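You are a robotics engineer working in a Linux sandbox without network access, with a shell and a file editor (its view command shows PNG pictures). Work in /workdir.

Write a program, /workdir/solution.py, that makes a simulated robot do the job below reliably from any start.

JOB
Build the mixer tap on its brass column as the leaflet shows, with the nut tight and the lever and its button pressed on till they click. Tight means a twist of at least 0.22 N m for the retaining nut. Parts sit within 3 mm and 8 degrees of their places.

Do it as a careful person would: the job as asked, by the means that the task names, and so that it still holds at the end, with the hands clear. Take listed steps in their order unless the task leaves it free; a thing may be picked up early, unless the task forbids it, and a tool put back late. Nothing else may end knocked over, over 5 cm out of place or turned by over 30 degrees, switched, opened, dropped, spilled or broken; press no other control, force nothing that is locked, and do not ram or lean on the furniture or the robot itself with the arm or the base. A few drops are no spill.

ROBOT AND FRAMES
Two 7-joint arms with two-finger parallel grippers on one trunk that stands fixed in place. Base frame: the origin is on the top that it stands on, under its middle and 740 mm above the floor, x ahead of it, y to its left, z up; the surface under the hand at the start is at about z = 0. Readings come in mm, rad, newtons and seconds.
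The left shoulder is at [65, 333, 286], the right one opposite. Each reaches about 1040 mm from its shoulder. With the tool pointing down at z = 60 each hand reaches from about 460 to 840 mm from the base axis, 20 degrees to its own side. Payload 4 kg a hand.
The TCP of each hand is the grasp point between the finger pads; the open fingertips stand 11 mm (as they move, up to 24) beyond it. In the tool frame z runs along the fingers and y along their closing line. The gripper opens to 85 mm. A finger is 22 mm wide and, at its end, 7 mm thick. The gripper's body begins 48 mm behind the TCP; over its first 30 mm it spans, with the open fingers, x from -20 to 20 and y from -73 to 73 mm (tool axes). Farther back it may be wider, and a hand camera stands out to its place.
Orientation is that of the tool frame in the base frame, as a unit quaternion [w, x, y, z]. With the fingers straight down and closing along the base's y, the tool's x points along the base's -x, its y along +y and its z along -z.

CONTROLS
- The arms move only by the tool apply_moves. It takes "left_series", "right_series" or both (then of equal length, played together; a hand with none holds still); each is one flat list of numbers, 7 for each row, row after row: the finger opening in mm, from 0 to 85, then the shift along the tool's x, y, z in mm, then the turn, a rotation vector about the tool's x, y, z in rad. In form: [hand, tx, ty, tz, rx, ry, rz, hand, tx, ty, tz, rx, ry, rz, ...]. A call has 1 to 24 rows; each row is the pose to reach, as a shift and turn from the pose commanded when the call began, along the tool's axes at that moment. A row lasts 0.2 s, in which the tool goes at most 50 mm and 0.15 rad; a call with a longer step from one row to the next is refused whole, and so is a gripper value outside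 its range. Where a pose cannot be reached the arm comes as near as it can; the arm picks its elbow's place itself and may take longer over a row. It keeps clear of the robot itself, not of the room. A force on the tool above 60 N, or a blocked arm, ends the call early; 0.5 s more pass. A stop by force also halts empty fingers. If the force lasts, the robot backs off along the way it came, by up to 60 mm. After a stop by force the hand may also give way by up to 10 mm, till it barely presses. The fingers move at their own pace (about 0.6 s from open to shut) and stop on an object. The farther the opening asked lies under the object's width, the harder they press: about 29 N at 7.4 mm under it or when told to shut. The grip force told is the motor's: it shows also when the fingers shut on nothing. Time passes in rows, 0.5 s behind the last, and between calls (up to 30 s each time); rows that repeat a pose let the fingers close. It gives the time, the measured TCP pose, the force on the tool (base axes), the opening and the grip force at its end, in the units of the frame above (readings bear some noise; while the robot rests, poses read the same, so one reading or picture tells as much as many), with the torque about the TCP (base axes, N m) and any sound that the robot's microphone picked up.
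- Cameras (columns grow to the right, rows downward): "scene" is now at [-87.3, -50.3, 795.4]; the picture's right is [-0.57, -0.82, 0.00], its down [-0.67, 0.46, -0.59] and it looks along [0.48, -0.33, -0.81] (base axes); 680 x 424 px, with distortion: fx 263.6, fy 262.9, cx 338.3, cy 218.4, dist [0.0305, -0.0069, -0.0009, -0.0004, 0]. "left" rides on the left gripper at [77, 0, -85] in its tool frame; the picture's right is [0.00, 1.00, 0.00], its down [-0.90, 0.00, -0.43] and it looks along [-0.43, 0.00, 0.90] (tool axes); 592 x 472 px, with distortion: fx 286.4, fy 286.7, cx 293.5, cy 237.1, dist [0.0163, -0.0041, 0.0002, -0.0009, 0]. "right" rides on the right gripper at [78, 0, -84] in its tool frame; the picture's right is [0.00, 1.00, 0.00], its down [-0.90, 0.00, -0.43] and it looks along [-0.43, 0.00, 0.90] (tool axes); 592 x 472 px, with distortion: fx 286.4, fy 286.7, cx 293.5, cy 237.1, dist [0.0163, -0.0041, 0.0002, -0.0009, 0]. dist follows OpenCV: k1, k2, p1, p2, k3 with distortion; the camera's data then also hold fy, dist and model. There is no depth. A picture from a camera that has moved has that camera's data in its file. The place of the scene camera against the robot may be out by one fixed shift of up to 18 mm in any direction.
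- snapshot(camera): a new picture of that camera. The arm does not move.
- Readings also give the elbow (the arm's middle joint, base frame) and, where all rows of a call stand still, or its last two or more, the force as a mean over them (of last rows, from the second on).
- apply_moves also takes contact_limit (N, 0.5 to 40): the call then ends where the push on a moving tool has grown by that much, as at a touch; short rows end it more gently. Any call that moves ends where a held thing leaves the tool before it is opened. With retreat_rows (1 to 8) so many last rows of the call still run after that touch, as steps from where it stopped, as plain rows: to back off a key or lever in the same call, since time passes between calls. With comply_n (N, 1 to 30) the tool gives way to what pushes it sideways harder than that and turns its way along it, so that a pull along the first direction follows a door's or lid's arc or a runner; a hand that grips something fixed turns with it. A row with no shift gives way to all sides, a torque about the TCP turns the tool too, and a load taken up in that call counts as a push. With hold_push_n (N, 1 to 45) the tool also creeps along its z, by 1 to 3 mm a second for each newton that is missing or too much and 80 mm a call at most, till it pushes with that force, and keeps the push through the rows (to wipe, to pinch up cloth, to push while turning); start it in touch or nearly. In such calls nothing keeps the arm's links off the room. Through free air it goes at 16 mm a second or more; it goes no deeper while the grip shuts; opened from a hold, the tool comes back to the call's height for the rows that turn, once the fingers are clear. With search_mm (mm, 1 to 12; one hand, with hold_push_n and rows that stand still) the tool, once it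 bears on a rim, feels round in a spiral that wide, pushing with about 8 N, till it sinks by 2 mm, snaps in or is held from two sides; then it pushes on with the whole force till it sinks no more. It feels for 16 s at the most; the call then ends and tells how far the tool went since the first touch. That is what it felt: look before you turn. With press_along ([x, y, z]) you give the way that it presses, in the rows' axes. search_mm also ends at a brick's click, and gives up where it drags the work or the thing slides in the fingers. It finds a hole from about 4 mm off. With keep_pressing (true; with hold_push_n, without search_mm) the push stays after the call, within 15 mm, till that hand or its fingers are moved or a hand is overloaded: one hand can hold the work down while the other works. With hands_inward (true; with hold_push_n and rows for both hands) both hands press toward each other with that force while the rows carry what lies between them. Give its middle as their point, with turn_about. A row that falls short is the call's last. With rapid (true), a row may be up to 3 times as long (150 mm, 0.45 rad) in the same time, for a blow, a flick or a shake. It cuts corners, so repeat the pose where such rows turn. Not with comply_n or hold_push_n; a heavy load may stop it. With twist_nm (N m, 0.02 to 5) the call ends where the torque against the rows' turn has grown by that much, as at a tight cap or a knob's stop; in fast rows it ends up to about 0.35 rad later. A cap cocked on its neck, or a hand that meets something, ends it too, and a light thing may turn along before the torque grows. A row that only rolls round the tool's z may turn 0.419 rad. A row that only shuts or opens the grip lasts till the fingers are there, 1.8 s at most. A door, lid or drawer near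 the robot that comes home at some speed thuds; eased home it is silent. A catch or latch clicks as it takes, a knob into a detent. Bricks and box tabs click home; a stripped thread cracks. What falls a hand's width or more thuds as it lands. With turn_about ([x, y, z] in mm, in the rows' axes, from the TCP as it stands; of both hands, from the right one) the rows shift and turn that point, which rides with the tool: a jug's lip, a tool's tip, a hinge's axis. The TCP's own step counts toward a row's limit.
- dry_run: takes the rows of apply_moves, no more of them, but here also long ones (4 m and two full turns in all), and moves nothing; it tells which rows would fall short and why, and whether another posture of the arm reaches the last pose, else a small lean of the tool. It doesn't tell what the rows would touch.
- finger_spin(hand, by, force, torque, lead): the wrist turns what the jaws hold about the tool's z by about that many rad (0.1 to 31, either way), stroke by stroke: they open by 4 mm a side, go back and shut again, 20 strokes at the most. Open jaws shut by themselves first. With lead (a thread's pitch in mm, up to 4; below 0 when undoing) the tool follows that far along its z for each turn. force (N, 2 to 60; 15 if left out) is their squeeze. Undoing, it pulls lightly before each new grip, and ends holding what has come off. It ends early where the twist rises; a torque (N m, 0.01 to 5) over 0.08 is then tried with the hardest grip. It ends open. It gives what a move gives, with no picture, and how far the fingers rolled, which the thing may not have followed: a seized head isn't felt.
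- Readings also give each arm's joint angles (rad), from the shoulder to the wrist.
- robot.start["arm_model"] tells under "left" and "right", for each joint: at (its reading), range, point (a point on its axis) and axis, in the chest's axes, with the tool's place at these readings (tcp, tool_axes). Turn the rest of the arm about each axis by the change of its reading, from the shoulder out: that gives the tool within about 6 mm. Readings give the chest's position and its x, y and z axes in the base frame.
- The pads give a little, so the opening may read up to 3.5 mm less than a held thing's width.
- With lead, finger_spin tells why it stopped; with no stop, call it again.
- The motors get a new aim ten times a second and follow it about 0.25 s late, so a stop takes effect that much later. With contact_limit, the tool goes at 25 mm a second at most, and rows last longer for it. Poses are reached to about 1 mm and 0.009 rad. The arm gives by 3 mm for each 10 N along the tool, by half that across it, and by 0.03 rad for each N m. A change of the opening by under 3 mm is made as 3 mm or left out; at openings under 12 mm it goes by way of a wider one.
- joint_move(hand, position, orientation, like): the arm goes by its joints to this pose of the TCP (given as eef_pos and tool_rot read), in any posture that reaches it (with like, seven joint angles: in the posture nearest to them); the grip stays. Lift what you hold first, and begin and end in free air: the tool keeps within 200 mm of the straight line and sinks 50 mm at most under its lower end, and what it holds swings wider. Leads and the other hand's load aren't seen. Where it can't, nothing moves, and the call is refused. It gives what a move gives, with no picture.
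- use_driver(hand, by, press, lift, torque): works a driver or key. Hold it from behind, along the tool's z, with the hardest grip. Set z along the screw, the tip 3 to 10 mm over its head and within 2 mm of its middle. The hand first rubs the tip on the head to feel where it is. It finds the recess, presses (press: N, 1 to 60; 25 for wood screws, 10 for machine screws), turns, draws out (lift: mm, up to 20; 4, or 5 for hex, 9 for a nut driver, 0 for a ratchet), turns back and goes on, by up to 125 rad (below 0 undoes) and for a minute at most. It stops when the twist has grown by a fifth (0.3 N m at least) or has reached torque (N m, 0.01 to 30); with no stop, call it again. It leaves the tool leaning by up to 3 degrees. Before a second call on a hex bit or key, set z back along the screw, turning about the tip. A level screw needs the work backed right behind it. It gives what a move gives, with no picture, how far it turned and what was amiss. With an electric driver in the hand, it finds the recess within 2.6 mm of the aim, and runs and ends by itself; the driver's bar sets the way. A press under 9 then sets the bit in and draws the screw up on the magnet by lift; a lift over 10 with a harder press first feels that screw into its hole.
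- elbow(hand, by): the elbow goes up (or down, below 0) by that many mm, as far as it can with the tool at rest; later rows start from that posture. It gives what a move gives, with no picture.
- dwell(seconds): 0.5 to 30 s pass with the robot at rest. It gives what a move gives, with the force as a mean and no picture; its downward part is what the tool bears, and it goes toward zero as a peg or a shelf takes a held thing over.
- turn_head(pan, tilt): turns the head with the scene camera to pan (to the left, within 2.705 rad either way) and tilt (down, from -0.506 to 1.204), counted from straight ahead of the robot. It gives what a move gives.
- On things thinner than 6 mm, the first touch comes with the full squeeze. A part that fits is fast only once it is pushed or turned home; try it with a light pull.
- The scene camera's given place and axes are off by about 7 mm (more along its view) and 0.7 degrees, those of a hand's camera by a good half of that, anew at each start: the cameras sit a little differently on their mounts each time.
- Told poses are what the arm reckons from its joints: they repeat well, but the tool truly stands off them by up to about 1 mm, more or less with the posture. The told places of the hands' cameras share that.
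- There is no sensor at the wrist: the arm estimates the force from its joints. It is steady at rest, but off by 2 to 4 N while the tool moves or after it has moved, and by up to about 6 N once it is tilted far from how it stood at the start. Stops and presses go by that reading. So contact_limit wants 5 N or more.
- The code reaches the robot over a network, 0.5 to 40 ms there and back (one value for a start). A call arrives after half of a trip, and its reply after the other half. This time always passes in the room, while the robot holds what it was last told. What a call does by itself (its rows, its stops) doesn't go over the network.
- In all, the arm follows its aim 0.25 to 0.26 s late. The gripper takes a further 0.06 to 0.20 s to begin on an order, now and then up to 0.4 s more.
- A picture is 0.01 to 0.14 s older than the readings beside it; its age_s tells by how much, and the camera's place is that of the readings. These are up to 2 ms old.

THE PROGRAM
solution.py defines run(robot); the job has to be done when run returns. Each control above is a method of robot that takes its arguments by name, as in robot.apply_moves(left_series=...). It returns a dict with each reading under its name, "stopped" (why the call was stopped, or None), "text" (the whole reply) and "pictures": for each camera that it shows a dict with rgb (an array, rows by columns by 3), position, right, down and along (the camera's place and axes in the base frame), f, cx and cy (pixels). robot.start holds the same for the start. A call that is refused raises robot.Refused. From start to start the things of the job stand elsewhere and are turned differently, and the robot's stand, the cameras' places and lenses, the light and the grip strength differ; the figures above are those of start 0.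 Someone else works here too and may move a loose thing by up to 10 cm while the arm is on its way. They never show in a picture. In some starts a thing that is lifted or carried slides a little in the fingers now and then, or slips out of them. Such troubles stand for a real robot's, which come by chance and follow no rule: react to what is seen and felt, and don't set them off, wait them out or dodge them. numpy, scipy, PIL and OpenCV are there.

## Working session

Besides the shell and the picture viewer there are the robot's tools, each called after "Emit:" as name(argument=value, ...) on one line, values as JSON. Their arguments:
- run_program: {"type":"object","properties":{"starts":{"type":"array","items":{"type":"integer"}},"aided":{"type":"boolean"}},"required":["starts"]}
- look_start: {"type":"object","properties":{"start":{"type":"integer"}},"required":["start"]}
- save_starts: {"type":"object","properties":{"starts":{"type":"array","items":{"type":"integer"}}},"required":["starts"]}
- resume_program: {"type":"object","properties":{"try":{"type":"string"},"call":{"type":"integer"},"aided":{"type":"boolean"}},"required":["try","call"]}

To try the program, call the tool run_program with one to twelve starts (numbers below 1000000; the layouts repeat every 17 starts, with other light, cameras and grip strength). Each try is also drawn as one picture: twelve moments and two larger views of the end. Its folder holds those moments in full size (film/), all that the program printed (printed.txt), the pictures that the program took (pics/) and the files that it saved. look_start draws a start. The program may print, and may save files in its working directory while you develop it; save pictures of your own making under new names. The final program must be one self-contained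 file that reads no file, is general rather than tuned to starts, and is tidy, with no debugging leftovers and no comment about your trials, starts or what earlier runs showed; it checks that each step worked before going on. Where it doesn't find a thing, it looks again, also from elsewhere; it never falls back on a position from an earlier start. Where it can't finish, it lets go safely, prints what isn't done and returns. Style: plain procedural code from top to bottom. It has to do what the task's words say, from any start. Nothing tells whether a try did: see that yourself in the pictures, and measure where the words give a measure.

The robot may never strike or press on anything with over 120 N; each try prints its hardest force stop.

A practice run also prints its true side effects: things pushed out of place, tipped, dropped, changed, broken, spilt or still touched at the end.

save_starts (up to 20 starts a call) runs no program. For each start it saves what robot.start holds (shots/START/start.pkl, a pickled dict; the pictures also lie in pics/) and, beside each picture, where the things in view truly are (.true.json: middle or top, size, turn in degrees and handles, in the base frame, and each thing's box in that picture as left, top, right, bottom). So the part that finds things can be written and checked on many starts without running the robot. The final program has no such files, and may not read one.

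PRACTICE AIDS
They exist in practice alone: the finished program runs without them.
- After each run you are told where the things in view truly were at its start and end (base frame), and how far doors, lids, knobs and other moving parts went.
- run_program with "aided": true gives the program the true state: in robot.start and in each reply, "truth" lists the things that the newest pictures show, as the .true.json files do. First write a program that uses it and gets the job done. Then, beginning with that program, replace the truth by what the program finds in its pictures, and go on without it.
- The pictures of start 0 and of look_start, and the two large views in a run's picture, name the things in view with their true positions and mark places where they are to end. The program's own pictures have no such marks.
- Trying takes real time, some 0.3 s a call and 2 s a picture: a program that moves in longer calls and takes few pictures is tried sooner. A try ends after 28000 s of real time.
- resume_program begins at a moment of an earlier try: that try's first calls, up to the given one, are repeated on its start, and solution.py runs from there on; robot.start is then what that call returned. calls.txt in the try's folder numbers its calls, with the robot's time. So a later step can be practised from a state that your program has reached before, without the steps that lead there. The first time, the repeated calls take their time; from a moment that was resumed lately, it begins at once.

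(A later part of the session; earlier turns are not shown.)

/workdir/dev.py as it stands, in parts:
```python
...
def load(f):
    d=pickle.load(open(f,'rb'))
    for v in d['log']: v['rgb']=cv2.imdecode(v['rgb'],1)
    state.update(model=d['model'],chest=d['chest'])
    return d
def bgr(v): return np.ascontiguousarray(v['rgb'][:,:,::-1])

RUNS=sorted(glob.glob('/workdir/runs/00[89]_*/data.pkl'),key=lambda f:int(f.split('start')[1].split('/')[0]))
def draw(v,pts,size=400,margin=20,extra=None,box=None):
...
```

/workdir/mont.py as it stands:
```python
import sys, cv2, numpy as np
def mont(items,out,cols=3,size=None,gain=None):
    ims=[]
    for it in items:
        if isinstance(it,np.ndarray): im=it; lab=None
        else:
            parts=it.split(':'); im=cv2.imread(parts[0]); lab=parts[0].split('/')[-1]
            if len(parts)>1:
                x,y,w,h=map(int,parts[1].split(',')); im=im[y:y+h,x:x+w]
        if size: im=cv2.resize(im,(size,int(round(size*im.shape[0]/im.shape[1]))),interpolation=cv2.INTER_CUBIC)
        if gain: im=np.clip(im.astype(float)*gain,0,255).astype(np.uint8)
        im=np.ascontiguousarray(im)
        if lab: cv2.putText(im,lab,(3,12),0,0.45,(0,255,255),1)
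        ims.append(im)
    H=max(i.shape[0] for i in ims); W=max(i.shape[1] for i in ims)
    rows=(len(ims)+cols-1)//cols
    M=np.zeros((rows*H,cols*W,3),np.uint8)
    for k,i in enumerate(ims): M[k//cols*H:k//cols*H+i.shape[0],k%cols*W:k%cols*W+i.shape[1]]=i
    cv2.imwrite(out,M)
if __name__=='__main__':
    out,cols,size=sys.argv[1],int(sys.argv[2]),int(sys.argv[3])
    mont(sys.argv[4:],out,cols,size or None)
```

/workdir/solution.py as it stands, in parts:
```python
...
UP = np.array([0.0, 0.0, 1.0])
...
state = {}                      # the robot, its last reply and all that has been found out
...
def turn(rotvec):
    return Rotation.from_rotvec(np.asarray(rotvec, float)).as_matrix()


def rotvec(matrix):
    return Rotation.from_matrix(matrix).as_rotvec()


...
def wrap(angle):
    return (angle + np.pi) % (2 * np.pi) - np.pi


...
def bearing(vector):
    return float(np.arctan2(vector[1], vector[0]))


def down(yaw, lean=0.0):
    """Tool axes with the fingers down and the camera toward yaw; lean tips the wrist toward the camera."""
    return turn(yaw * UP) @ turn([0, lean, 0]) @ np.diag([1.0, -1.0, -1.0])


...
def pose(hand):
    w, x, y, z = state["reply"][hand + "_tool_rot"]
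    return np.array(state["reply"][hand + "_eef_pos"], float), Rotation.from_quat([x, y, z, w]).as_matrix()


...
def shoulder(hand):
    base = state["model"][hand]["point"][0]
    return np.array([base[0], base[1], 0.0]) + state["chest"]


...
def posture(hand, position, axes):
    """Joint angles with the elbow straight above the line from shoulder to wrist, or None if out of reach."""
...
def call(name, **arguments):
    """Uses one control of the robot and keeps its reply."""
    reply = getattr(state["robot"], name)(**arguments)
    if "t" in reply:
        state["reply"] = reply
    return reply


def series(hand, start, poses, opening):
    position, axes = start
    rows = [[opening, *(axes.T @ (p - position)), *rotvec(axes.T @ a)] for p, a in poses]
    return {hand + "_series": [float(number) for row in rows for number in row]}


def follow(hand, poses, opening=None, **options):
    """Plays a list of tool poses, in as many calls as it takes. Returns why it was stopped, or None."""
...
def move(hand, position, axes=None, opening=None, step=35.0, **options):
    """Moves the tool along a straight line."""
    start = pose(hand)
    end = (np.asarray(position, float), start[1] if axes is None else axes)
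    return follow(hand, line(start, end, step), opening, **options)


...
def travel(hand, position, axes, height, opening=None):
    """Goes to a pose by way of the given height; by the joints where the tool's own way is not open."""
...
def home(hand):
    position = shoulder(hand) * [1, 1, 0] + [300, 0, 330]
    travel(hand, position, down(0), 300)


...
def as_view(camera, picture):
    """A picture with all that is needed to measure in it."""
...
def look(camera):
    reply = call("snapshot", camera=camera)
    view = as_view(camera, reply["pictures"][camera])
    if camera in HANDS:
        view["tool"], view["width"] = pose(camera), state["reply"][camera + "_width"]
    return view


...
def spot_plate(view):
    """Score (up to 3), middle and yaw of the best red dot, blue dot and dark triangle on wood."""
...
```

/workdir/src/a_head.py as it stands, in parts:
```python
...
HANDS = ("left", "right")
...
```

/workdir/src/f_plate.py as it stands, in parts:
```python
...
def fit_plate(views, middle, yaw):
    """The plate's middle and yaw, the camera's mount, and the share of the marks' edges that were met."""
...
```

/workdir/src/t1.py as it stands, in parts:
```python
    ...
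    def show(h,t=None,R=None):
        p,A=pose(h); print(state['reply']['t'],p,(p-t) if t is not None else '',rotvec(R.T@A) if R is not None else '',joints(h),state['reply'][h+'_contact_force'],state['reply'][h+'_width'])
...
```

View /workdir/v/map0.png

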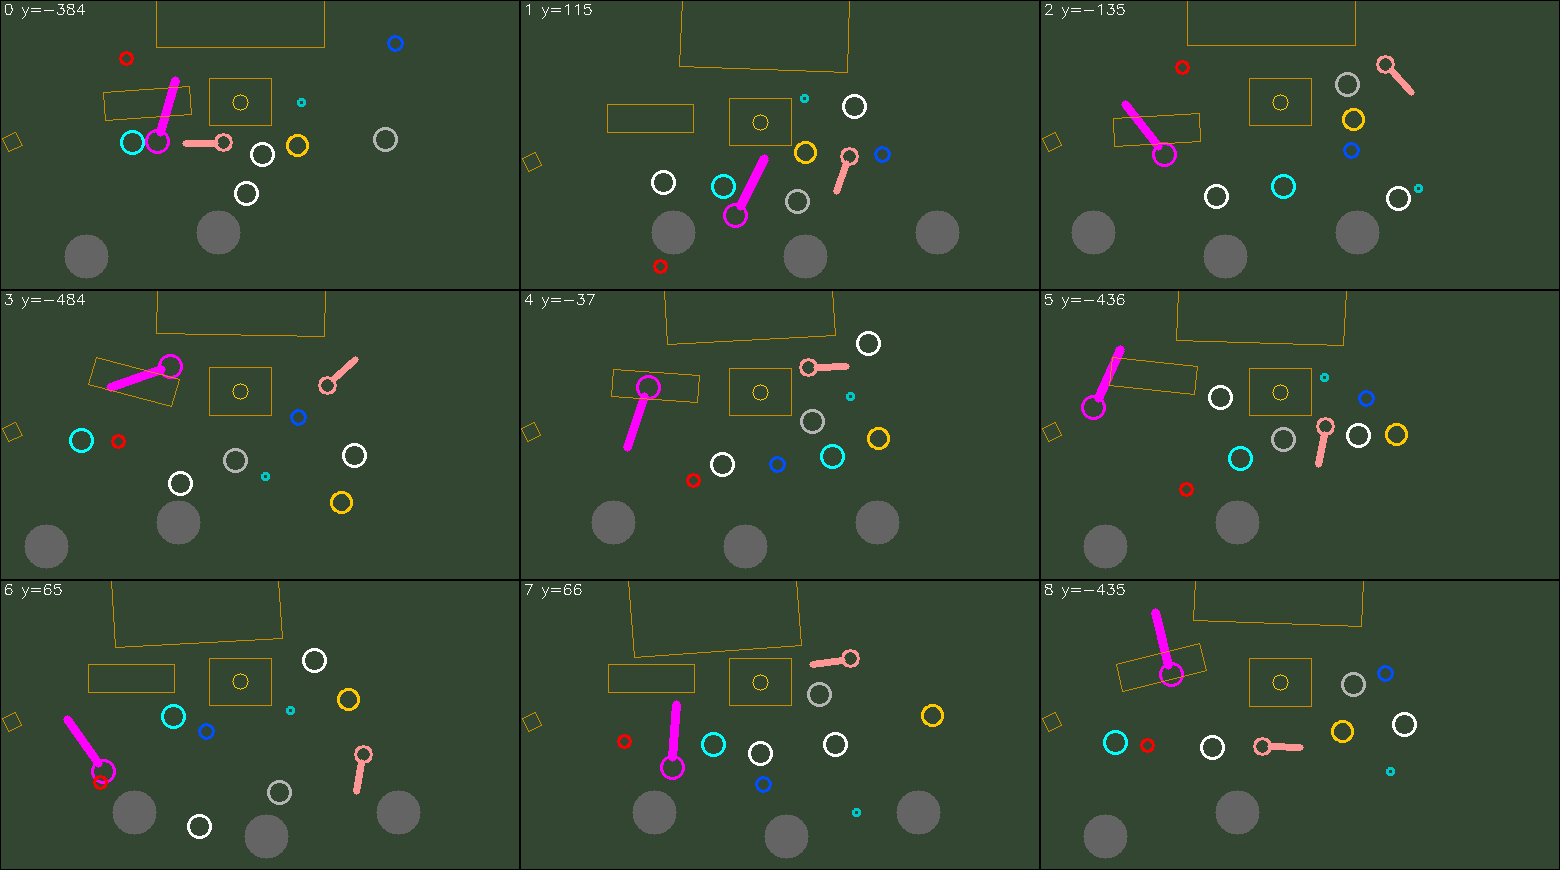

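View /workdir/v/map1.png

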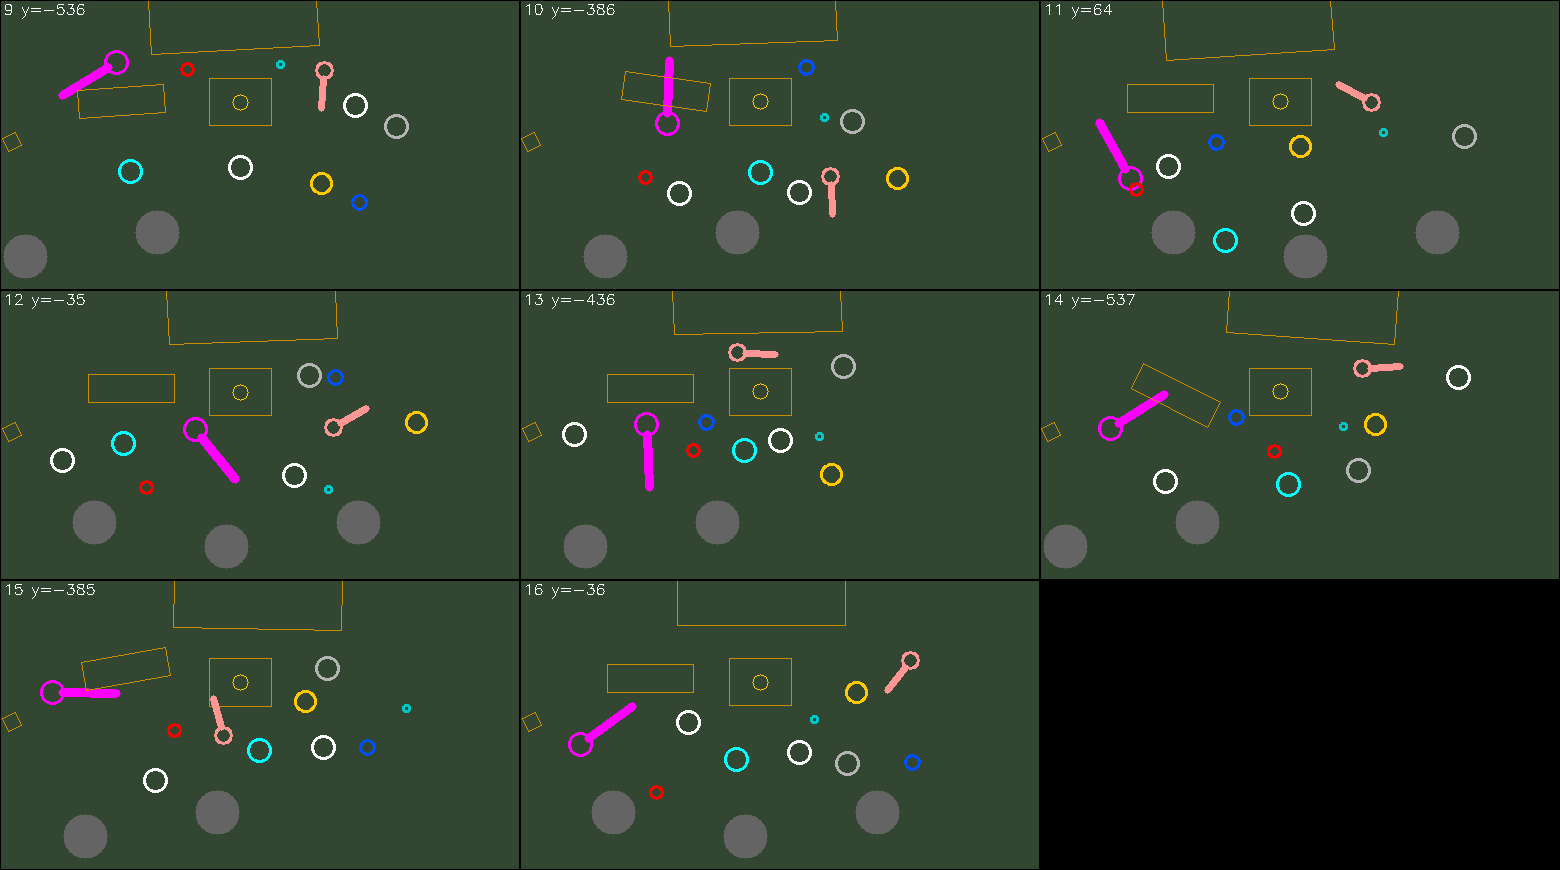

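```bash
cd /workdir && cat > src/t3.py <<'E'
import pickle
LOG=[]; TRUTH={}
def tr():
    seen={}
    for t in state['reply'].get('truth',[]) or []: seen.setdefault(t['name'],[]).append(t)
    return seen
def shot(c,tag):
    v=look(c); v['tag']=tag; v['truth']=state['reply'].get('truth'); LOG.append(v); return v
def tip(w): return float(np.interp(w,[0,25,45,65,85],[24.1,23.9,21.7,17.6,10.8]))
def settle(hand,p,A):
    for _ in range(3):
        q,B=pose(hand)
        if np.linalg.norm(q-p)<0.35 and np.linalg.norm(rotvec(A@B.T))<0.006: break
        follow(hand,[(p,A)]*2)
    return np.round(pose(hand)[0]-p,1)
def st(h): 
    r=state['reply']; return f"F{np.round(r[h+'_contact_force'],0)} T{np.round(r[h+'_torque'],2)} w{r[h+'_width']} g{r[h+'_grip_force']} {r.get('sound') or ''} {(r['stopped'] or '')[:25]}"
# name: width, tip height, yaws
P={'foot ring':(57,1.5),'glide ring':(56,1.5),'swivel spout':(53,8),'mixer cartridge':(9,49),'retaining nut':(51,8),'limiter ring':(33,1.5),'cover dome':(58,12),'tap lever':(42,6),'cover button':(18,8)}
def part_pose(t):
    n=t['name']; c=np.array(t['centre'],float); A=turn(np.radians(t['yaw']-90)*UP)
    if n=='swivel spout': A=A@turn([0,np.radians(t['tilt']),0]); return c-A@[73,0,39.5],A
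    c[2]=t['foot_top_z'][0]
    if n=='tap lever': c=c-37*A[:,0]
    if n=='mixer cartridge': c=c-2*A[:,0]
    return c,A
def plan(n,p,A,hands):
    w,low=P[n]; best=None
    yaws={'swivel spout':[0,np.pi],'mixer cartridge':[0,np.pi/2,np.pi,-np.pi/2],'tap lever':[0,np.pi]}.get(n,np.arange(24)*np.pi/12)
    for h in hands:
        for y in yaws:
            for lean in (0,.1,-.1,.2,-.2,.3,-.3,.4,-.4,.5,-.5):
                R=down(y,lean); off=np.clip(15*lean,-6,6)
                tcp=UP*(low+(11-abs(off))*abs(np.sin(lean)))-R[:,0]*off-R[:,2]*tip(w)
                q=posture(h,p+A@tcp,A@R)
                if q is None or abs(q[6])>2.7: continue
                ends=[turn(state['front']*UP)] if n in('swivel spout','mixer cartridge','tap lever') else [turn(a*UP) for a in np.arange(12)*np.pi/6]
                for E in ends:
                    q2=posture(h,state['column'][h]+UP*100+E@tcp,E@R)
                    if q2 is None or abs(q2[6])>2.7: continue
                    cost=10*abs(lean)+0.2*abs(q[6])+0.2*abs(q2[6])+(0 if len(ends)==1 else abs(wrap(bearing((E@R)[:,0])-np.pi)))
                    if best is None or cost<best[0]: best=(cost,h,tcp,R,E,lean)
    return best
def setup(robot):
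    state.update(robot=robot,reply=robot.start,opening={'left':85.,'right':85.},mount={c:np.zeros(6) for c in ('left','right','scene')},column={})
    np.set_printoptions(precision=2,suppress=True)
    state.update(model=robot.start['arm_model'],chest=np.array(robot.start['chest position']))
    e,col,yaw=max((spot_plate(as_view(c,p)) for c,p in robot.start['pictures'].items()),key=lambda a:a[0])
    for h in ('right','left'): home(h)
    for h in ('right','left'):
        if np.hypot(*(col-shoulder(h))[:2])>620: continue
        az=bearing(col-shoulder(h)); vs=[]
        for roll in (-2.4,-0.8,0.8,2.4):
            travel(h,[col[0],col[1],200],down(az+roll),200); call('dwell',seconds=0.5); vs.append(look(h))
        for z,lean,dx in ((135,0,0),(150,0.45,-30),(150,-0.3,-60)):
            travel(h,[col[0]+dx,col[1],z],down(0,lean),130); call('dwell',seconds=0.5); vs.append(look(h))
        sp=[spot_plate(v) for v in vs[:4]]
        c,yaw,m,met=fit_plate(vs,np.mean([s[1] for s in sp],0),sp[0][2]); state['mount'][h]=m; state['column'][h]=c; state['front']=yaw+np.pi
        print(h,c,met); home(h)
TRUE4=__TRUE__
def pick(n,k=0):
    t=TRUE4[n][k]; p,A=part_pose(t)
    cost,h,tcp,R,E,lean=plan(n,p,A,list(state['column'])); w=P[n][0]
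    o='left' if h=='right' else 'right'
    if np.linalg.norm(pose(o)[0]-shoulder(o)*[1,1,0]-[300,0,330])>20: home(o)
    g,G=p+A@tcp,A@R
    travel(h,g+UP*70,G,230,min(w+16,85)); shot(h,n+' hover')
    ts=tr().get(n)
    if ts:
        t2=min(ts,key=lambda a:np.linalg.norm(np.array(a['centre'])-t['centre']))
        if np.linalg.norm(np.array(t2['centre'])-t['centre'])>5: print('moved'); TRUE4[n][k]=t2; return pick(n,k)
    move(h,g+UP*15,G); move(h,g,G,step=5); e=settle(h,g,G); shot(h,n+' open')
    follow(h,[(g,G)]*3,0); print(n,h,'lean',lean,'err',e,st(h)); shot(h,n+' shut')
    move(h,g+UP*30,G,step=8); move(h,g+UP*(230-g[2]),G); shot(h,n+' up'); print(' up',st(h))
    return h,tcp,R,E
def put(n,held,top,floor,dx=0,push=None):
    h,tcp,R,E=held; at=lambda z:state['column'][h]+UP*z+E@tcp+[dx,0,0]; G=E@R
    travel(h,at(top+6),G,230); e=settle(h,at(top+6),G); shot(h,n+' over'); print(' over',e,st(h),[(t['centre'],t['tilt'],t['yaw']) for t in tr().get(n,[]) if t['centre'][2]>60])
    stop=move(h,at(floor),G,step=2.5,contact_limit=10); print(' down',np.round(pose(h)[0]-at(0),1),st(h)); shot(h,n+' down')
    if push:
        r=call('apply_moves',**series(h,pose(h),[pose(h)]*12,0),hold_push_n=push,press_along=list(G.T@-UP)); print(' push',np.round(pose(h)[0]-at(0),1),st(h)); print(r['text'][:300])
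    return h
def leave(n,h):
    follow(h,[pose(h)]*3,min(P[n][0]+14,85)); move(h,pose(h)[0]+UP*40,step=10); move(h,pose(h)[0]*[1,1,0]+UP*230); shot(h,n+' left')
    print(' left',[(t['centre'],t['tilt'],t['yaw'],t['foot_top_z']) for t in tr().get(n,[]) if np.hypot(*(t['centre']-state['column'][h])[:2])<90])
def save():
    for v in LOG:
        v.pop('colours',None); v.pop('shades',None); v['rgb']=cv2.imencode('.png',v['rgb'])[1]
    pickle.dump(dict(log=LOG,mount=state['mount'],column=state['column'],front=state['front'],model=state['model'],chest=state['chest']),open('data.pkl','wb'))
def run(robot):
    setup(robot)
    try:
        n='foot ring'; leave(n,put(n,pick(n),98,52))
        n='glide ring'; leave(n,put(n,pick(n,0),98,52))
        n='swivel spout'; leave(n,put(n,pick(n),98,38,push=20))
        n='glide ring'; leave(n,put(n,pick(n,1),98,75))
        n='mixer cartridge'; leave(n,put(n,pick(n),98,60))
    finally: save()
E
cat > mk.sh <<'E'
#!/bin/bash
# usage: mk.sh main [layout]
cd /workdir
cat src/[a-s]_*.py src/$1.py > solution.py
if [ -n "$2" ]; then python3 - <<P
import pickle,glob
R=sorted(glob.glob('/workdir/runs/00[89]_*/data.pkl'),key=lambda f:int(f.split('start')[1].split('/')[0]))
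t=pickle.load(open(R[$2],'rb'))['truth']
s=open('solution.py').read().replace('__TRUE__',repr(t)); open('solution.py','w').write(s)
P
fi
python3 -c "import ast;ast.parse(open('/workdir/solution.py').read())"
E
chmod +x mk.sh; ./mk.sh t3 4
```

```text
(no output)
```

Emit:
run_program(starts=[4], aided=true)

```text
start 4: the program ran to its end; ended at 258 s after 210 calls; force stops 1, the hardest at 66 N; side effects: none; picture: runs/010_start4/film.png
truly, at the start (base frame, mm): foot ring middle [225.0, -218.0, 6.0], turned 0.0 degrees; glide ring middle [203.0, 57.0, 4.0], turned 95.0 degrees; swivel spout middle [331.0, 266.0, 36.0], turned -109.0 degrees; glide ring middle [506.0, -309.0, 4.0], turned -163.0 degrees; mixer cartridge middle [205.0, -80.0, 35.0], turned 62.0 degrees; limiter ring middle [163.0, 129.0, 5.0], turned -20.0 degrees; cover dome middle [312.0, -168.0, 22.0], turned 91.0 degrees; retaining nut middle [269.0, -332.0, 15.0], turned 142.0 degrees; tap lever middle [447.0, -195.0, 17.0], turned 2.0 degrees; cover button middle [373.0, -264.0, 8.0], turned -27.0 degrees; leaflet middle [611.0, -11.0, 133.0], turned -87.0 degrees; spout rest middle [400.0, 225.0, 23.0], turned -4.0 degrees
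truly, at the end (base frame, mm): foot ring middle [385.0, -34.0, 26.0], turned -119.0 degrees; glide ring middle [386.0, -35.0, 36.0], turned -29.0 degrees; swivel spout middle [327.0, -35.0, 87.0], turned -91.0 degrees; glide ring middle [480.0, -29.0, 4.0], turned -6.0 degrees; mixer cartridge middle [392.0, -33.0, 127.0], turned -76.0 degrees; limiter ring middle [163.0, 129.0, 5.0], turned -20.0 degrees; cover dome middle [312.0, -168.0, 22.0], turned 91.0 degrees; retaining nut middle [269.0, -332.0, 15.0], turned 142.0 degrees; tap lever middle [447.0, -195.0, 17.0], turned 2.0 degrees; cover button middle [373.0, -264.0, 8.0], turned -27.0 degrees; leaflet middle [611.0, -11.0, 133.0], turned -87.0 degrees; spout rest middle [395.0, 215.0, 23.0], turned -5.0 degrees; filter cartridge middle [285.0, 535.0, 48.0], turned 25.0 degrees; filter cartridge middle [355.0, 605.0, 48.0], turned 50.0 degrees; filter cartridge middle [255.0, 625.0, 48.0], turned 0.0 degrees
85.71 -34.48   0.  ] 0.9626168224299065
foot ring left lean 0 err [-0.4  0.2 -0.2] F[-1. -1.  0.] T[ 0.   -0.12  0.05] w57.5 g40.8  
 up F[-1. -2. -2.] T[ 0.13 -0.15 -0.01] w57.5 g40.7  
 over [ 0.1 -0.1 -0.6] F[-1. -3. -2.] T[ 0.29 -0.15 -0.02] w57.5 g40.0   [([385.0, -35.0, 110.0], 0, -120.0)]
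 down [ 0.1  0.3 52.7] F[-2. -2.  0.] T[ 0.09 -0.28  0.09] w57.5 g40.8  
 left [([385.0, -34.0, 26.0], 0, -119.0, [20.0, 32.0])]
glide ring left lean 0 err [ 0.1 -0.7  0.5] F[-2. -0.  1.] T[-0.09 -0.19  0.  ] w56.8 g40.4  
 up F[-2. -2. -1.] T[ 0.03 -0.25 -0.1 ] w56.8 g40.9  
 over [-0.2  0.6 -0.5] F[-1.  0.  0.] T[-0.13 -0.12  0.06] w56.8 g40.5   [([385.0, -34.0, 107.0], 0, -30.0)]
 down [-0.2 -0.4 52.2] F[-1.  0. -0.] T[-0.16 -0.24  0.11] w56.8 g40.9  
 left [([386.0, -35.0, 36.0], 0, -29.0, [32.0, 40.0])]
swivel spout left lean 0 err [0.2 0.7 1. ] F[-2. -4. 22.] T[ 0.46 -0.02  0.07] w52.9 g40.5  
 up F[ 0. -1. -4.] T[-0.09 -0.27 -0.1 ] w52.9 g40.4  
 over [ 2.6 -0.3 -1. ] F[ 8.  1. 16.] T[ 0.19 -0.37  0.04] w52.9 g40.1   [([315.0, -36.0, 90.0], 47, -90.0)]
 down [  2.4  -0.3 102.9] F[-1. -2. -3.] T[ 0.19 -0.44 -0.01] w52.9 g40.0  stopped in row 4 (left ha
 push [  2.8  -0.3 102.8] F[-5.  4. 18.] T[ 0.32 -0.09 -0.08] w52.9 g40.1  
t: 191.3
left_eef_pos: [388.5, -34.8, 130.9]
left_tool_rot: [0.001, 1.0, 0.002, 0.001]
left_contact_force: [-5.4, 3.9, 17.6]
left_mean force: [-5.13, 3.28, 15.72]
left_torque: [0.32, -0.09, -0.08]
left_width: 52.9
left_grip_force: 40.1
left_joint angles: [0.986, 0.611, 0.237, 1.621, -0.171, 0.927, -
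 left [([317.0, -35.0, 84.0], 55, -90.0, [-20.0, 188.0])]
glide ring right lean 0 err [0.  0.1 0.1] F[-1. -1.  2.] T[ 0.05 -0.09  0.04] w55.9 g40.4  
 up F[-1.  1.  2.] T[-0.11 -0.17  0.05] w55.9 g40.8  
 over [ 0.3 -0.4  7.5] F[-4. -0.  8.] T[-0.4   0.05  0.19] w55.7 g39.7  stopped in row 2 (right h [([385.0, -34.0, 157.0], 27, 2.0)]
 down [  0.2  -0.6 111.5] F[-2. -1.  6.] T[-0.21 -0.03  0.1 ] w55.2 g39.6  stopped in row 3 (right h
 left [([386.0, -35.0, 36.0], 0, -29.0, [32.0, 40.0]), ([385.0, -35.0, 156.0], 27, 2.0, [140.0, 173.0])]
mixer cartridge right lean 0 err [ 0.1 -0.   0.1] F[-1.  0.  1.] T[-0.08 -0.03  0.07] w8.7 g40.8  
 up F[0. 0. 0.] T[-0.22  0.07 -0.12] w8.7 g41.1  
 over [2.3 0.8 2.8] F[15. -1. 21.] T[-0.15 -1.15  0.03] w9.2 g41.3   [([386.0, -34.0, 142.0], 4, -90.0)]
 down [  3.7   0.4 104.9] F[ 0. -1.  2.] T[ 0.08 -0.29 -0.03] w9.2 g40.8  stopped in row 4 (right h
 left [([392.0, -33.0, 127.0], 66, -76.0, [90.0, 165.0])]
```

```bash
cd /workdir && cat > show.py <<'E'
exec(open('dev.py').read())
# usage: show.py run cols size [substring ...]
d=load(glob.glob(f'runs/{sys.argv[1]}*/data.pkl')[0]); ims=[]
for i,v in enumerate(d['log']):
    if len(sys.argv)>4 and not any((s.isdigit() and int(s)==i) or (not s.isdigit() and s in v['tag']) for s in sys.argv[4:]): continue
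    im=bgr(v); cv2.putText(im,f"{i} {v['tag']}",(5,22),0,0.8,(0,255,255),2); ims.append(im)
mont(ims,'v/a.png',int(sys.argv[2]),int(sys.argv[3]))
E
python3 show.py 010 4 400 foot spout
```

```text
(no output)
```

View /workdir/v/a.png

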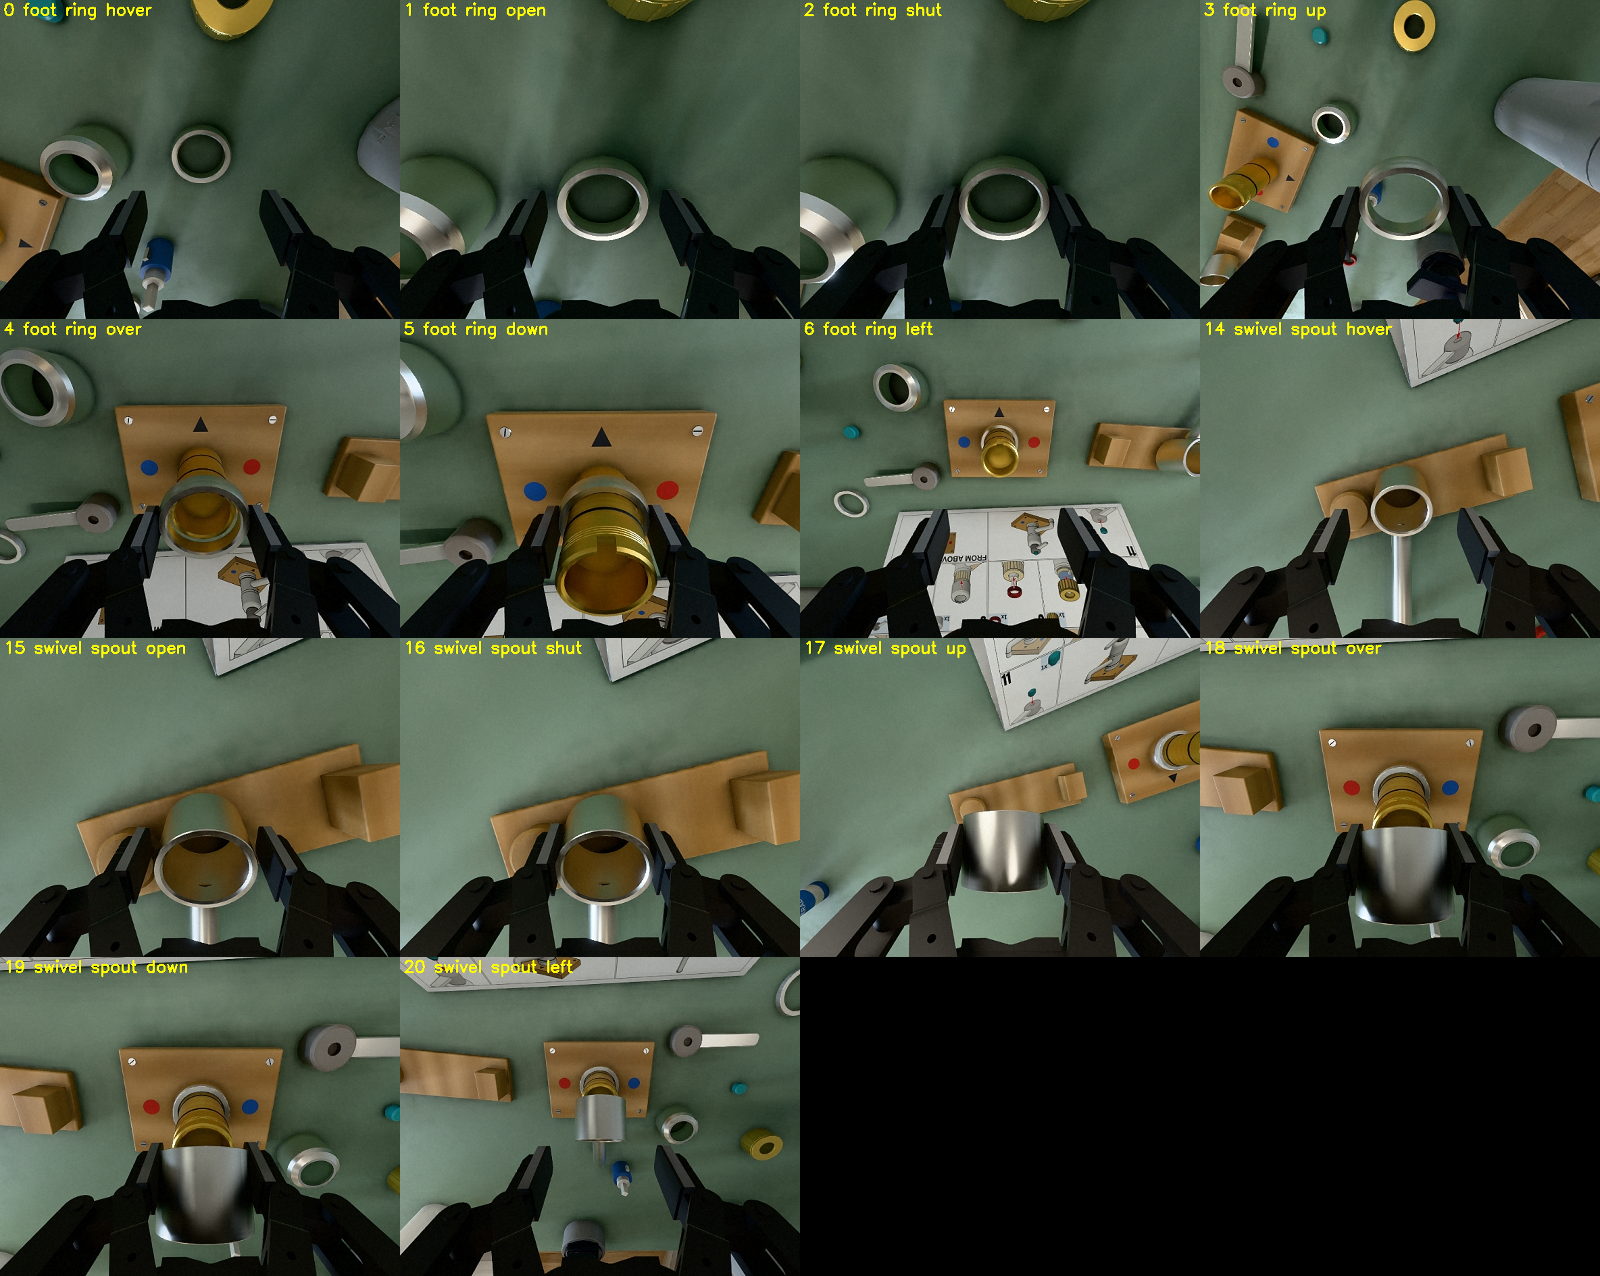

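```bash
cd /workdir && python3 - <<'E'
s=open('src/t3.py').read()
s=s[:s.index('def run(robot)')]
open('src/t3lib.py','w').write(s)
open('src/t4.py','w').write(s+'''
def run(robot):
    state.update(robot=robot,reply=robot.start,opening={'left':85.,'right':85.},mount={c:np.zeros(6) for c in ('left','right','scene')},column={})
    np.set_printoptions(precision=2,suppress=True)
    state.update(model=robot.start['arm_model'],chest=np.array(robot.start['chest position']),front=np.pi)
    for h in ('right','left'): home(h)
    h='left'; n='swivel spout'; t=TRUE4[n][0]
    try:
        for x,w,zt,lean in ((0,53,3,0),(0,53,14,0),(50,20,13,-0.23),(62,20,17,-0.23),(75,20,21,-0.23)):
            p,A=part_pose(t); R=down(np.pi,-lean)
            g=p+A@(np.array([x,0,zt])-R[:,2]*tip(w)); G=A@R
            travel(h,g+UP*70,G,130,w+16); shot(h,'hover'); t=tr()[n][0]; p,A=part_pose(t); g=p+A@(np.array([x,0,zt])-R[:,2]*tip(w)); G=A@R
            move(h,g+UP*15,G); move(h,g,G,step=5); settle(h,g,G)
            follow(h,[(g,G)]*3,0); shot(h,'shut'); print(x,zt,'shut',st(h),tr()[n][0]['tilt'])
            move(h,g+UP*20,G,step=4); call('dwell',seconds=1); shot(h,'up'); print(' up',st(h),tr()[n][0]['tilt'],tr()[n][0]['centre'])
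            call('dwell',seconds=10); shot(h,'up'); print(' 10s',tr()[n][0]['tilt'])
            move(h,g+UP*0.5,G,step=4); follow(h,[pose(h)]*3,w+16); move(h,g+UP*70); shot(h,'after'); t=tr()[n][0]
    finally: save()
''')
E
./mk.sh t4 12
```

```text
(no output)
```

Emit:
run_program(starts=[12], aided=true)

```text
start 12: the program ran to its end; ended at 143 s after 101 calls; force stops 0; side effects: none; picture: runs/011_start12/film.png
truly, at the start (base frame, mm): foot ring middle [256.0, 257.0, 6.0], turned -141.0 degrees; glide ring middle [215.0, 409.0, 4.0], turned 38.0 degrees; swivel spout middle [237.0, 32.0, 28.0], turned -51.0 degrees; glide ring middle [176.0, -172.0, 4.0], turned 1.0 degrees; mixer cartridge middle [422.0, -273.0, 35.0], turned -109.0 degrees; limiter ring middle [146.0, 199.0, 5.0], turned 63.0 degrees; cover dome middle [378.0, -183.0, 22.0], turned 155.0 degrees; retaining nut middle [309.0, -475.0, 15.0], turned -6.0 degrees; tap lever middle [315.0, -301.0, 17.0], turned 29.0 degrees; cover button middle [142.0, -256.0, 8.0], turned -163.0 degrees; leaflet middle [608.0, -65.0, 133.0], turned -88.0 degrees; spout rest middle [395.0, 237.0, 23.0], turned 0.0 degrees
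truly, at the end (base frame, mm): foot ring middle [256.0, 257.0, 6.0], turned -141.0 degrees; glide ring middle [215.0, 409.0, 4.0], turned 38.0 degrees; swivel spout middle [236.0, 34.0, 28.0], turned -50.0 degrees; glide ring middle [176.0, -172.0, 4.0], turned 1.0 degrees; mixer cartridge middle [422.0, -273.0, 35.0], turned -109.0 degrees; limiter ring middle [146.0, 199.0, 5.0], turned 63.0 degrees; cover dome middle [378.0, -183.0, 22.0], turned 155.0 degrees; retaining nut middle [309.0, -475.0, 15.0], turned -6.0 degrees; tap lever middle [315.0, -301.0, 17.0], turned 29.0 degrees; cover button middle [142.0, -256.0, 8.0], turned -163.0 degrees; spout rest middle [395.0, 237.0, 23.0], turned 0.0 degrees; leaflet middle [608.0, -65.0, 133.0], turned -88.0 degrees
0 3 shut F[ 2. -1. 10.] T[0.17 0.12 0.07] w52.8 g31.7   2
 up F[ 0. -1. -3.] T[ 0.28 -0.06 -0.03] w52.8 g31.6   18 [234.0, 34.0, 36.0]
 10s 18
0 14 shut F[ 0. -1.  1.] T[ 0.31  0.05 -0.08] w52.8 g31.2   13
 up F[ 1. -1. -1.] T[ 0.45  0.2  -0.02] w52.8 g31.8   20 [236.0, 33.0, 40.0]
 10s 20
50 13 shut F[ 0. -1.  5.] T[-0.09  0.41  0.05] w21.1 g32.0   13
 up F[ 2.  0. -3.] T[0.18 0.35 0.08] w21.1 g32.3   13 [236.0, 34.0, 48.0]
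 10s 13
62 17 shut F[ 1. -1.  0.] T[0.38 0.26 0.09] w21.1 g32.1   13
 up F[ 1. -1. -2.] T[0.34 0.15 0.04] w21.1 g31.3   13 [237.0, 34.0, 48.0]
 10s 13
75 21 shut F[ 0. -3. -0.] T[0.48 0.38 0.16] w21.1 g31.4   13
 up F[ 0. -3. -2.] T[0.46 0.11 0.14] w21.1 g31.7   13 [236.0, 35.0, 47.0]
 10s 13
```

```bash
cd /workdir && python3 - <<'E'
s=open('src/t3lib.py').read()
s=s.replace("'swivel spout':(53,8)","'swivel spout':(21,17)")
s=s.replace("yaws={'swivel spout':[0,np.pi],","yaws={'swivel spout':[np.pi],")
s=s.replace("-R[:,0]*off-R[:,2]*tip(w)","-R[:,0]*off-R[:,2]*tip(w)+(np.array([55,0,0]) if n=='swivel spout' else 0)")
open('src/t3lib.py','w').write(s)
open('src/t4.py','w').write(s+'''
def run(robot):
    setup(robot)
    try:
        n='foot ring'; leave(n,put(n,pick(n),98,52))
        n='glide ring'; leave(n,put(n,pick(n,0),98,52))
        n='swivel spout'; leave(n,put(n,pick(n),98,38))
    finally: save()
''')
E
./mk.sh t4 12
```

```text
(no output)
```

Emit:
run_program(starts=[12], aided=true)

```text
start 12: the program crashed; ended at 127 s after 98 calls; force stops 0; side effects: none; picture: runs/012_start12/film.png
truly, at the start (base frame, mm): foot ring middle [256.0, 257.0, 6.0], turned -141.0 degrees; glide ring middle [215.0, 409.0, 4.0], turned 38.0 degrees; swivel spout middle [237.0, 32.0, 28.0], turned -51.0 degrees; glide ring middle [176.0, -172.0, 4.0], turned 1.0 degrees; mixer cartridge middle [422.0, -273.0, 35.0], turned -109.0 degrees; limiter ring middle [146.0, 199.0, 5.0], turned 63.0 degrees; cover dome middle [378.0, -183.0, 22.0], turned 155.0 degrees; retaining nut middle [309.0, -475.0, 15.0], turned -6.0 degrees; tap lever middle [315.0, -301.0, 17.0], turned 29.0 degrees; cover button middle [142.0, -256.0, 8.0],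 turned -163.0 degrees; leaflet middle [608.0, -65.0, 133.0], turned -88.0 degrees; spout rest middle [395.0, 237.0, 23.0], turned 0.0 degrees
truly, at the end (base frame, mm): foot ring middle [385.0, -35.0, 26.0], turned -29.0 degrees; glide ring middle [215.0, 409.0, 4.0], turned 38.0 degrees; swivel spout middle [237.0, 32.0, 28.0], turned -51.0 degrees; glide ring middle [176.0, -172.0, 4.0], turned 1.0 degrees; mixer cartridge middle [422.0, -273.0, 35.0], turned -109.0 degrees; limiter ring middle [146.0, 199.0, 5.0], turned 63.0 degrees; cover dome middle [378.0, -183.0, 22.0], turned 155.0 degrees; retaining nut middle [309.0, -475.0, 15.0], turned -6.0 degrees; tap lever middle [315.0, -301.0, 17.0], turned 29.0 degrees; cover button middle [142.0, -256.0, 8.0], turned -163.0 degrees; leaflet middle [608.0, -65.0, 133.0], turned -88.0 degrees; spout rest middle [395.0, 237.0, 23.0], turned 0.0 degrees; filter cartridge middle [285.0, 535.0, 48.0], turned 25.0 degrees; filter cartridge middle [355.0, 605.0, 48.0], turned 50.0 degrees
right [385.62 -37.22   0.  ] 0.970125786163522
left [384.55 -35.84   0.  ] 0.9623824451410659
foot ring right lean 0 err [ 0.1 -0.1  0.5] F[0. 0. 0.] T[-0.01  0.02 -0.2 ] w57.5 g31.6  
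 up F[ 2. -0. -2.] T[-0.11  0.36 -0.09] w57.5 g31.7  
 over [ 0.1 -0.2 -0. ] F[ 1.  1. -2.] T[-0.11  0.05 -0.07] w57.5 g31.8   [([385.0, -36.0, 110.0], 0, -29.0)]
 down [-0.2  0.5 51.9] F[ 1. -1. -1.] T[ 0.22  0.05 -0.18] w57.5 g31.5  
 left [([385.0, -35.0, 26.0], 0, -29.0, [20.0, 32.0])]
right hand would fall short: row 20, 21, 22 (row 20: the arm would meet the other arm; short by 9.0 mm and 0.0 rad; no clear posture reaches
Traceback (most recent call last):
  File "solution.py", line 613, in run
    n='glide ring'; leave(n,put(n,pick(n,0),98,52))
                                  ~~~~^^^^^
  File "solution.py", line 585, in pick
    travel(h,g+UP*70,G,230,min(w+16,85)); shot(h,n+' hover')
    ~~~~~~^^^^^^^^^^^^^^^^^^^^^^^^^^^^^^
  File "solution.py", line 225, in travel
    reposture(hand, over_end, axes)
    ~~~~~~~~~^^^^^^^^^^^^^^^^^^^^^^
  File "solution.py", line 158, in reposture
    raise Trouble("the %s arm cannot reach %s" % (hand, np.round(position)))
<run_path>.Trouble: the right arm cannot reach [215. 408. 260.]
```

```bash
cd /workdir && sed -i 's/cost=10\*abs(lean)+/cost=max(0,np.hypot(*(p-shoulder(h))[:2])-450)\/40+10*abs(lean)+/' src/t3lib.py src/t4.py && ./mk.sh t4 12
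```

```text
(no output)
```

Emit:
run_program(starts=[12], aided=true)

```text
start 12: the program ran to its end; ended at 198 s after 151 calls; force stops 0; side effects: none; picture: runs/013_start12/film.png
truly, at the start (base frame, mm): foot ring middle [256.0, 257.0, 6.0], turned -141.0 degrees; glide ring middle [215.0, 409.0, 4.0], turned 38.0 degrees; swivel spout middle [237.0, 32.0, 28.0], turned -51.0 degrees; glide ring middle [176.0, -172.0, 4.0], turned 1.0 degrees; mixer cartridge middle [422.0, -273.0, 35.0], turned -109.0 degrees; limiter ring middle [146.0, 199.0, 5.0], turned 63.0 degrees; cover dome middle [378.0, -183.0, 22.0], turned 155.0 degrees; retaining nut middle [309.0, -475.0, 15.0], turned -6.0 degrees; tap lever middle [315.0, -301.0, 17.0], turned 29.0 degrees; cover button middle [142.0, -256.0, 8.0], turned -163.0 degrees; leaflet middle [608.0, -65.0, 133.0], turned -88.0 degrees; spout rest middle [395.0, 237.0, 23.0], turned 0.0 degrees
truly, at the end (base frame, mm): foot ring middle [385.0, -35.0, 26.0], turned 63.0 degrees; glide ring middle [385.0, -35.0, 36.0], turned -179.0 degrees; swivel spout middle [311.0, -35.0, 78.0], turned -90.0 degrees; glide ring middle [176.0, -172.0, 4.0], turned 1.0 degrees; mixer cartridge middle [422.0, -273.0, 35.0], turned -109.0 degrees; limiter ring middle [146.0, 199.0, 5.0], turned 63.0 degrees; cover dome middle [378.0, -183.0, 22.0], turned 155.0 degrees; retaining nut middle [309.0, -475.0, 15.0], turned -6.0 degrees; tap lever middle [315.0, -301.0, 17.0], turned 29.0 degrees; cover button middle [142.0, -256.0, 8.0], turned -163.0 degrees; leaflet middle [608.0, -65.0, 133.0], turned -88.0 degrees; spout rest middle [395.0, 237.0, 23.0], turned 0.0 degrees
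right [385.69 -37.17   0.  ] 0.9779179810725552
left [384.7  -35.88   0.  ] 0.9560439560439561
foot ring left lean 0.2 err [-0.2  0.  -0. ] F[ 0. -1.  0.] T[ 0.22  0.15 -0.04] w57.5 g31.6  
 up F[ 1. -2. -2.] T[ 0.37  0.27 -0.11] w57.5 g32.0  
 over [-0.5  0.5 -0.5] F[-1. -0.  0.] T[0.24 0.1  0.08] w57.5 g31.4   [([384.0, -35.0, 109.0], 0, 61.0)]
 down [ 0.2 -0.4 52.3] F[ 1. -2.  0.] T[0.63 0.28 0.11] w57.5 g31.6  
 left [([385.0, -35.0, 26.0], 0, 63.0, [20.0, 32.0])]
glide ring left lean 0.3 err [-0.1  0.4 -0.1] F[-1. -2.  2.] T[ 0.45 -0.03 -0.12] w56.0 g32.2  
 up F[-1. -1.  1.] T[ 0.34 -0.01  0.13] w56.0 g32.3  
 over [ 0.1 -0.  -0. ] F[ 0. -1.  1.] T[0.4  0.09 0.06] w56.0 g31.6   [([383.0, -35.0, 108.0], 1, -180.0)]
 down [ 1.  -0.5 52.5] F[ 4. -1.  2.] T[ 0.39 -0.03  0.15] w56.0 g32.0  
 left [([385.0, -35.0, 36.0], 0, -179.0, [32.0, 40.0])]
swivel spout left lean 0 err [ 0.2 -0.   0.1] F[ 1. -0. -1.] T[0.46 0.11 0.16] w21.1 g31.5  
 up F[ 1. -1. -3.] T[0.33 0.1  0.19] w21.1 g31.8  
 over [ 0.1  0.3 -0. ] F[ 1. -2. -2.] T[0.5  0.22 0.01] w21.1 g31.8   [([312.0, -35.0, 144.0], 0, -90.0)]
 down [-0.1 -0.1 40. ] F[-2.  1.  4.] T[ 0.18 -0.24  0.13] w21.1 g31.4  
 left [([311.0, -35.0, 78.0], 2, -90.0, [35.0, 121.0])]
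```

```bash
cd /workdir && python3 - <<'E'
import pickle,numpy as np
d=pickle.load(open('runs/013_start12/data.pkl','rb'))
s=open('src/t3lib.py').read()
s+='''
from numpy import array
def resume(robot):
    np.set_printoptions(precision=2,suppress=True)
    state.update(robot=robot,reply=robot.start,opening={h:float(robot.start[h+'_width']) if robot.start[h+'_width']<85 else 85. for h in HANDS},**%r)
'''%({k:d[k] for k in('mount','column','front','model','chest')},)
s=s.replace('np.float64','float')
open('src/t3lib.py','w').write(s)
open('src/t4.py','w').write(s+'''
def run(robot):
    resume(robot)
    try:
        n='glide ring'; leave(n,put(n,pick(n,1),98,78))
        n='mixer cartridge'; leave(n,put(n,pick(n),98,60))
        n='retaining nut'; h=put(n,pick(n),146,75)
        r=call('dwell',seconds=0.5); print(r['text'])
    finally: save()
''')
E
./mk.sh t4 12; tail -3 runs/013_start12/calls.txt
```

```text
149 196.4 s apply_moves
150 197.8 s apply_moves
151 197.8 s snapshot
```

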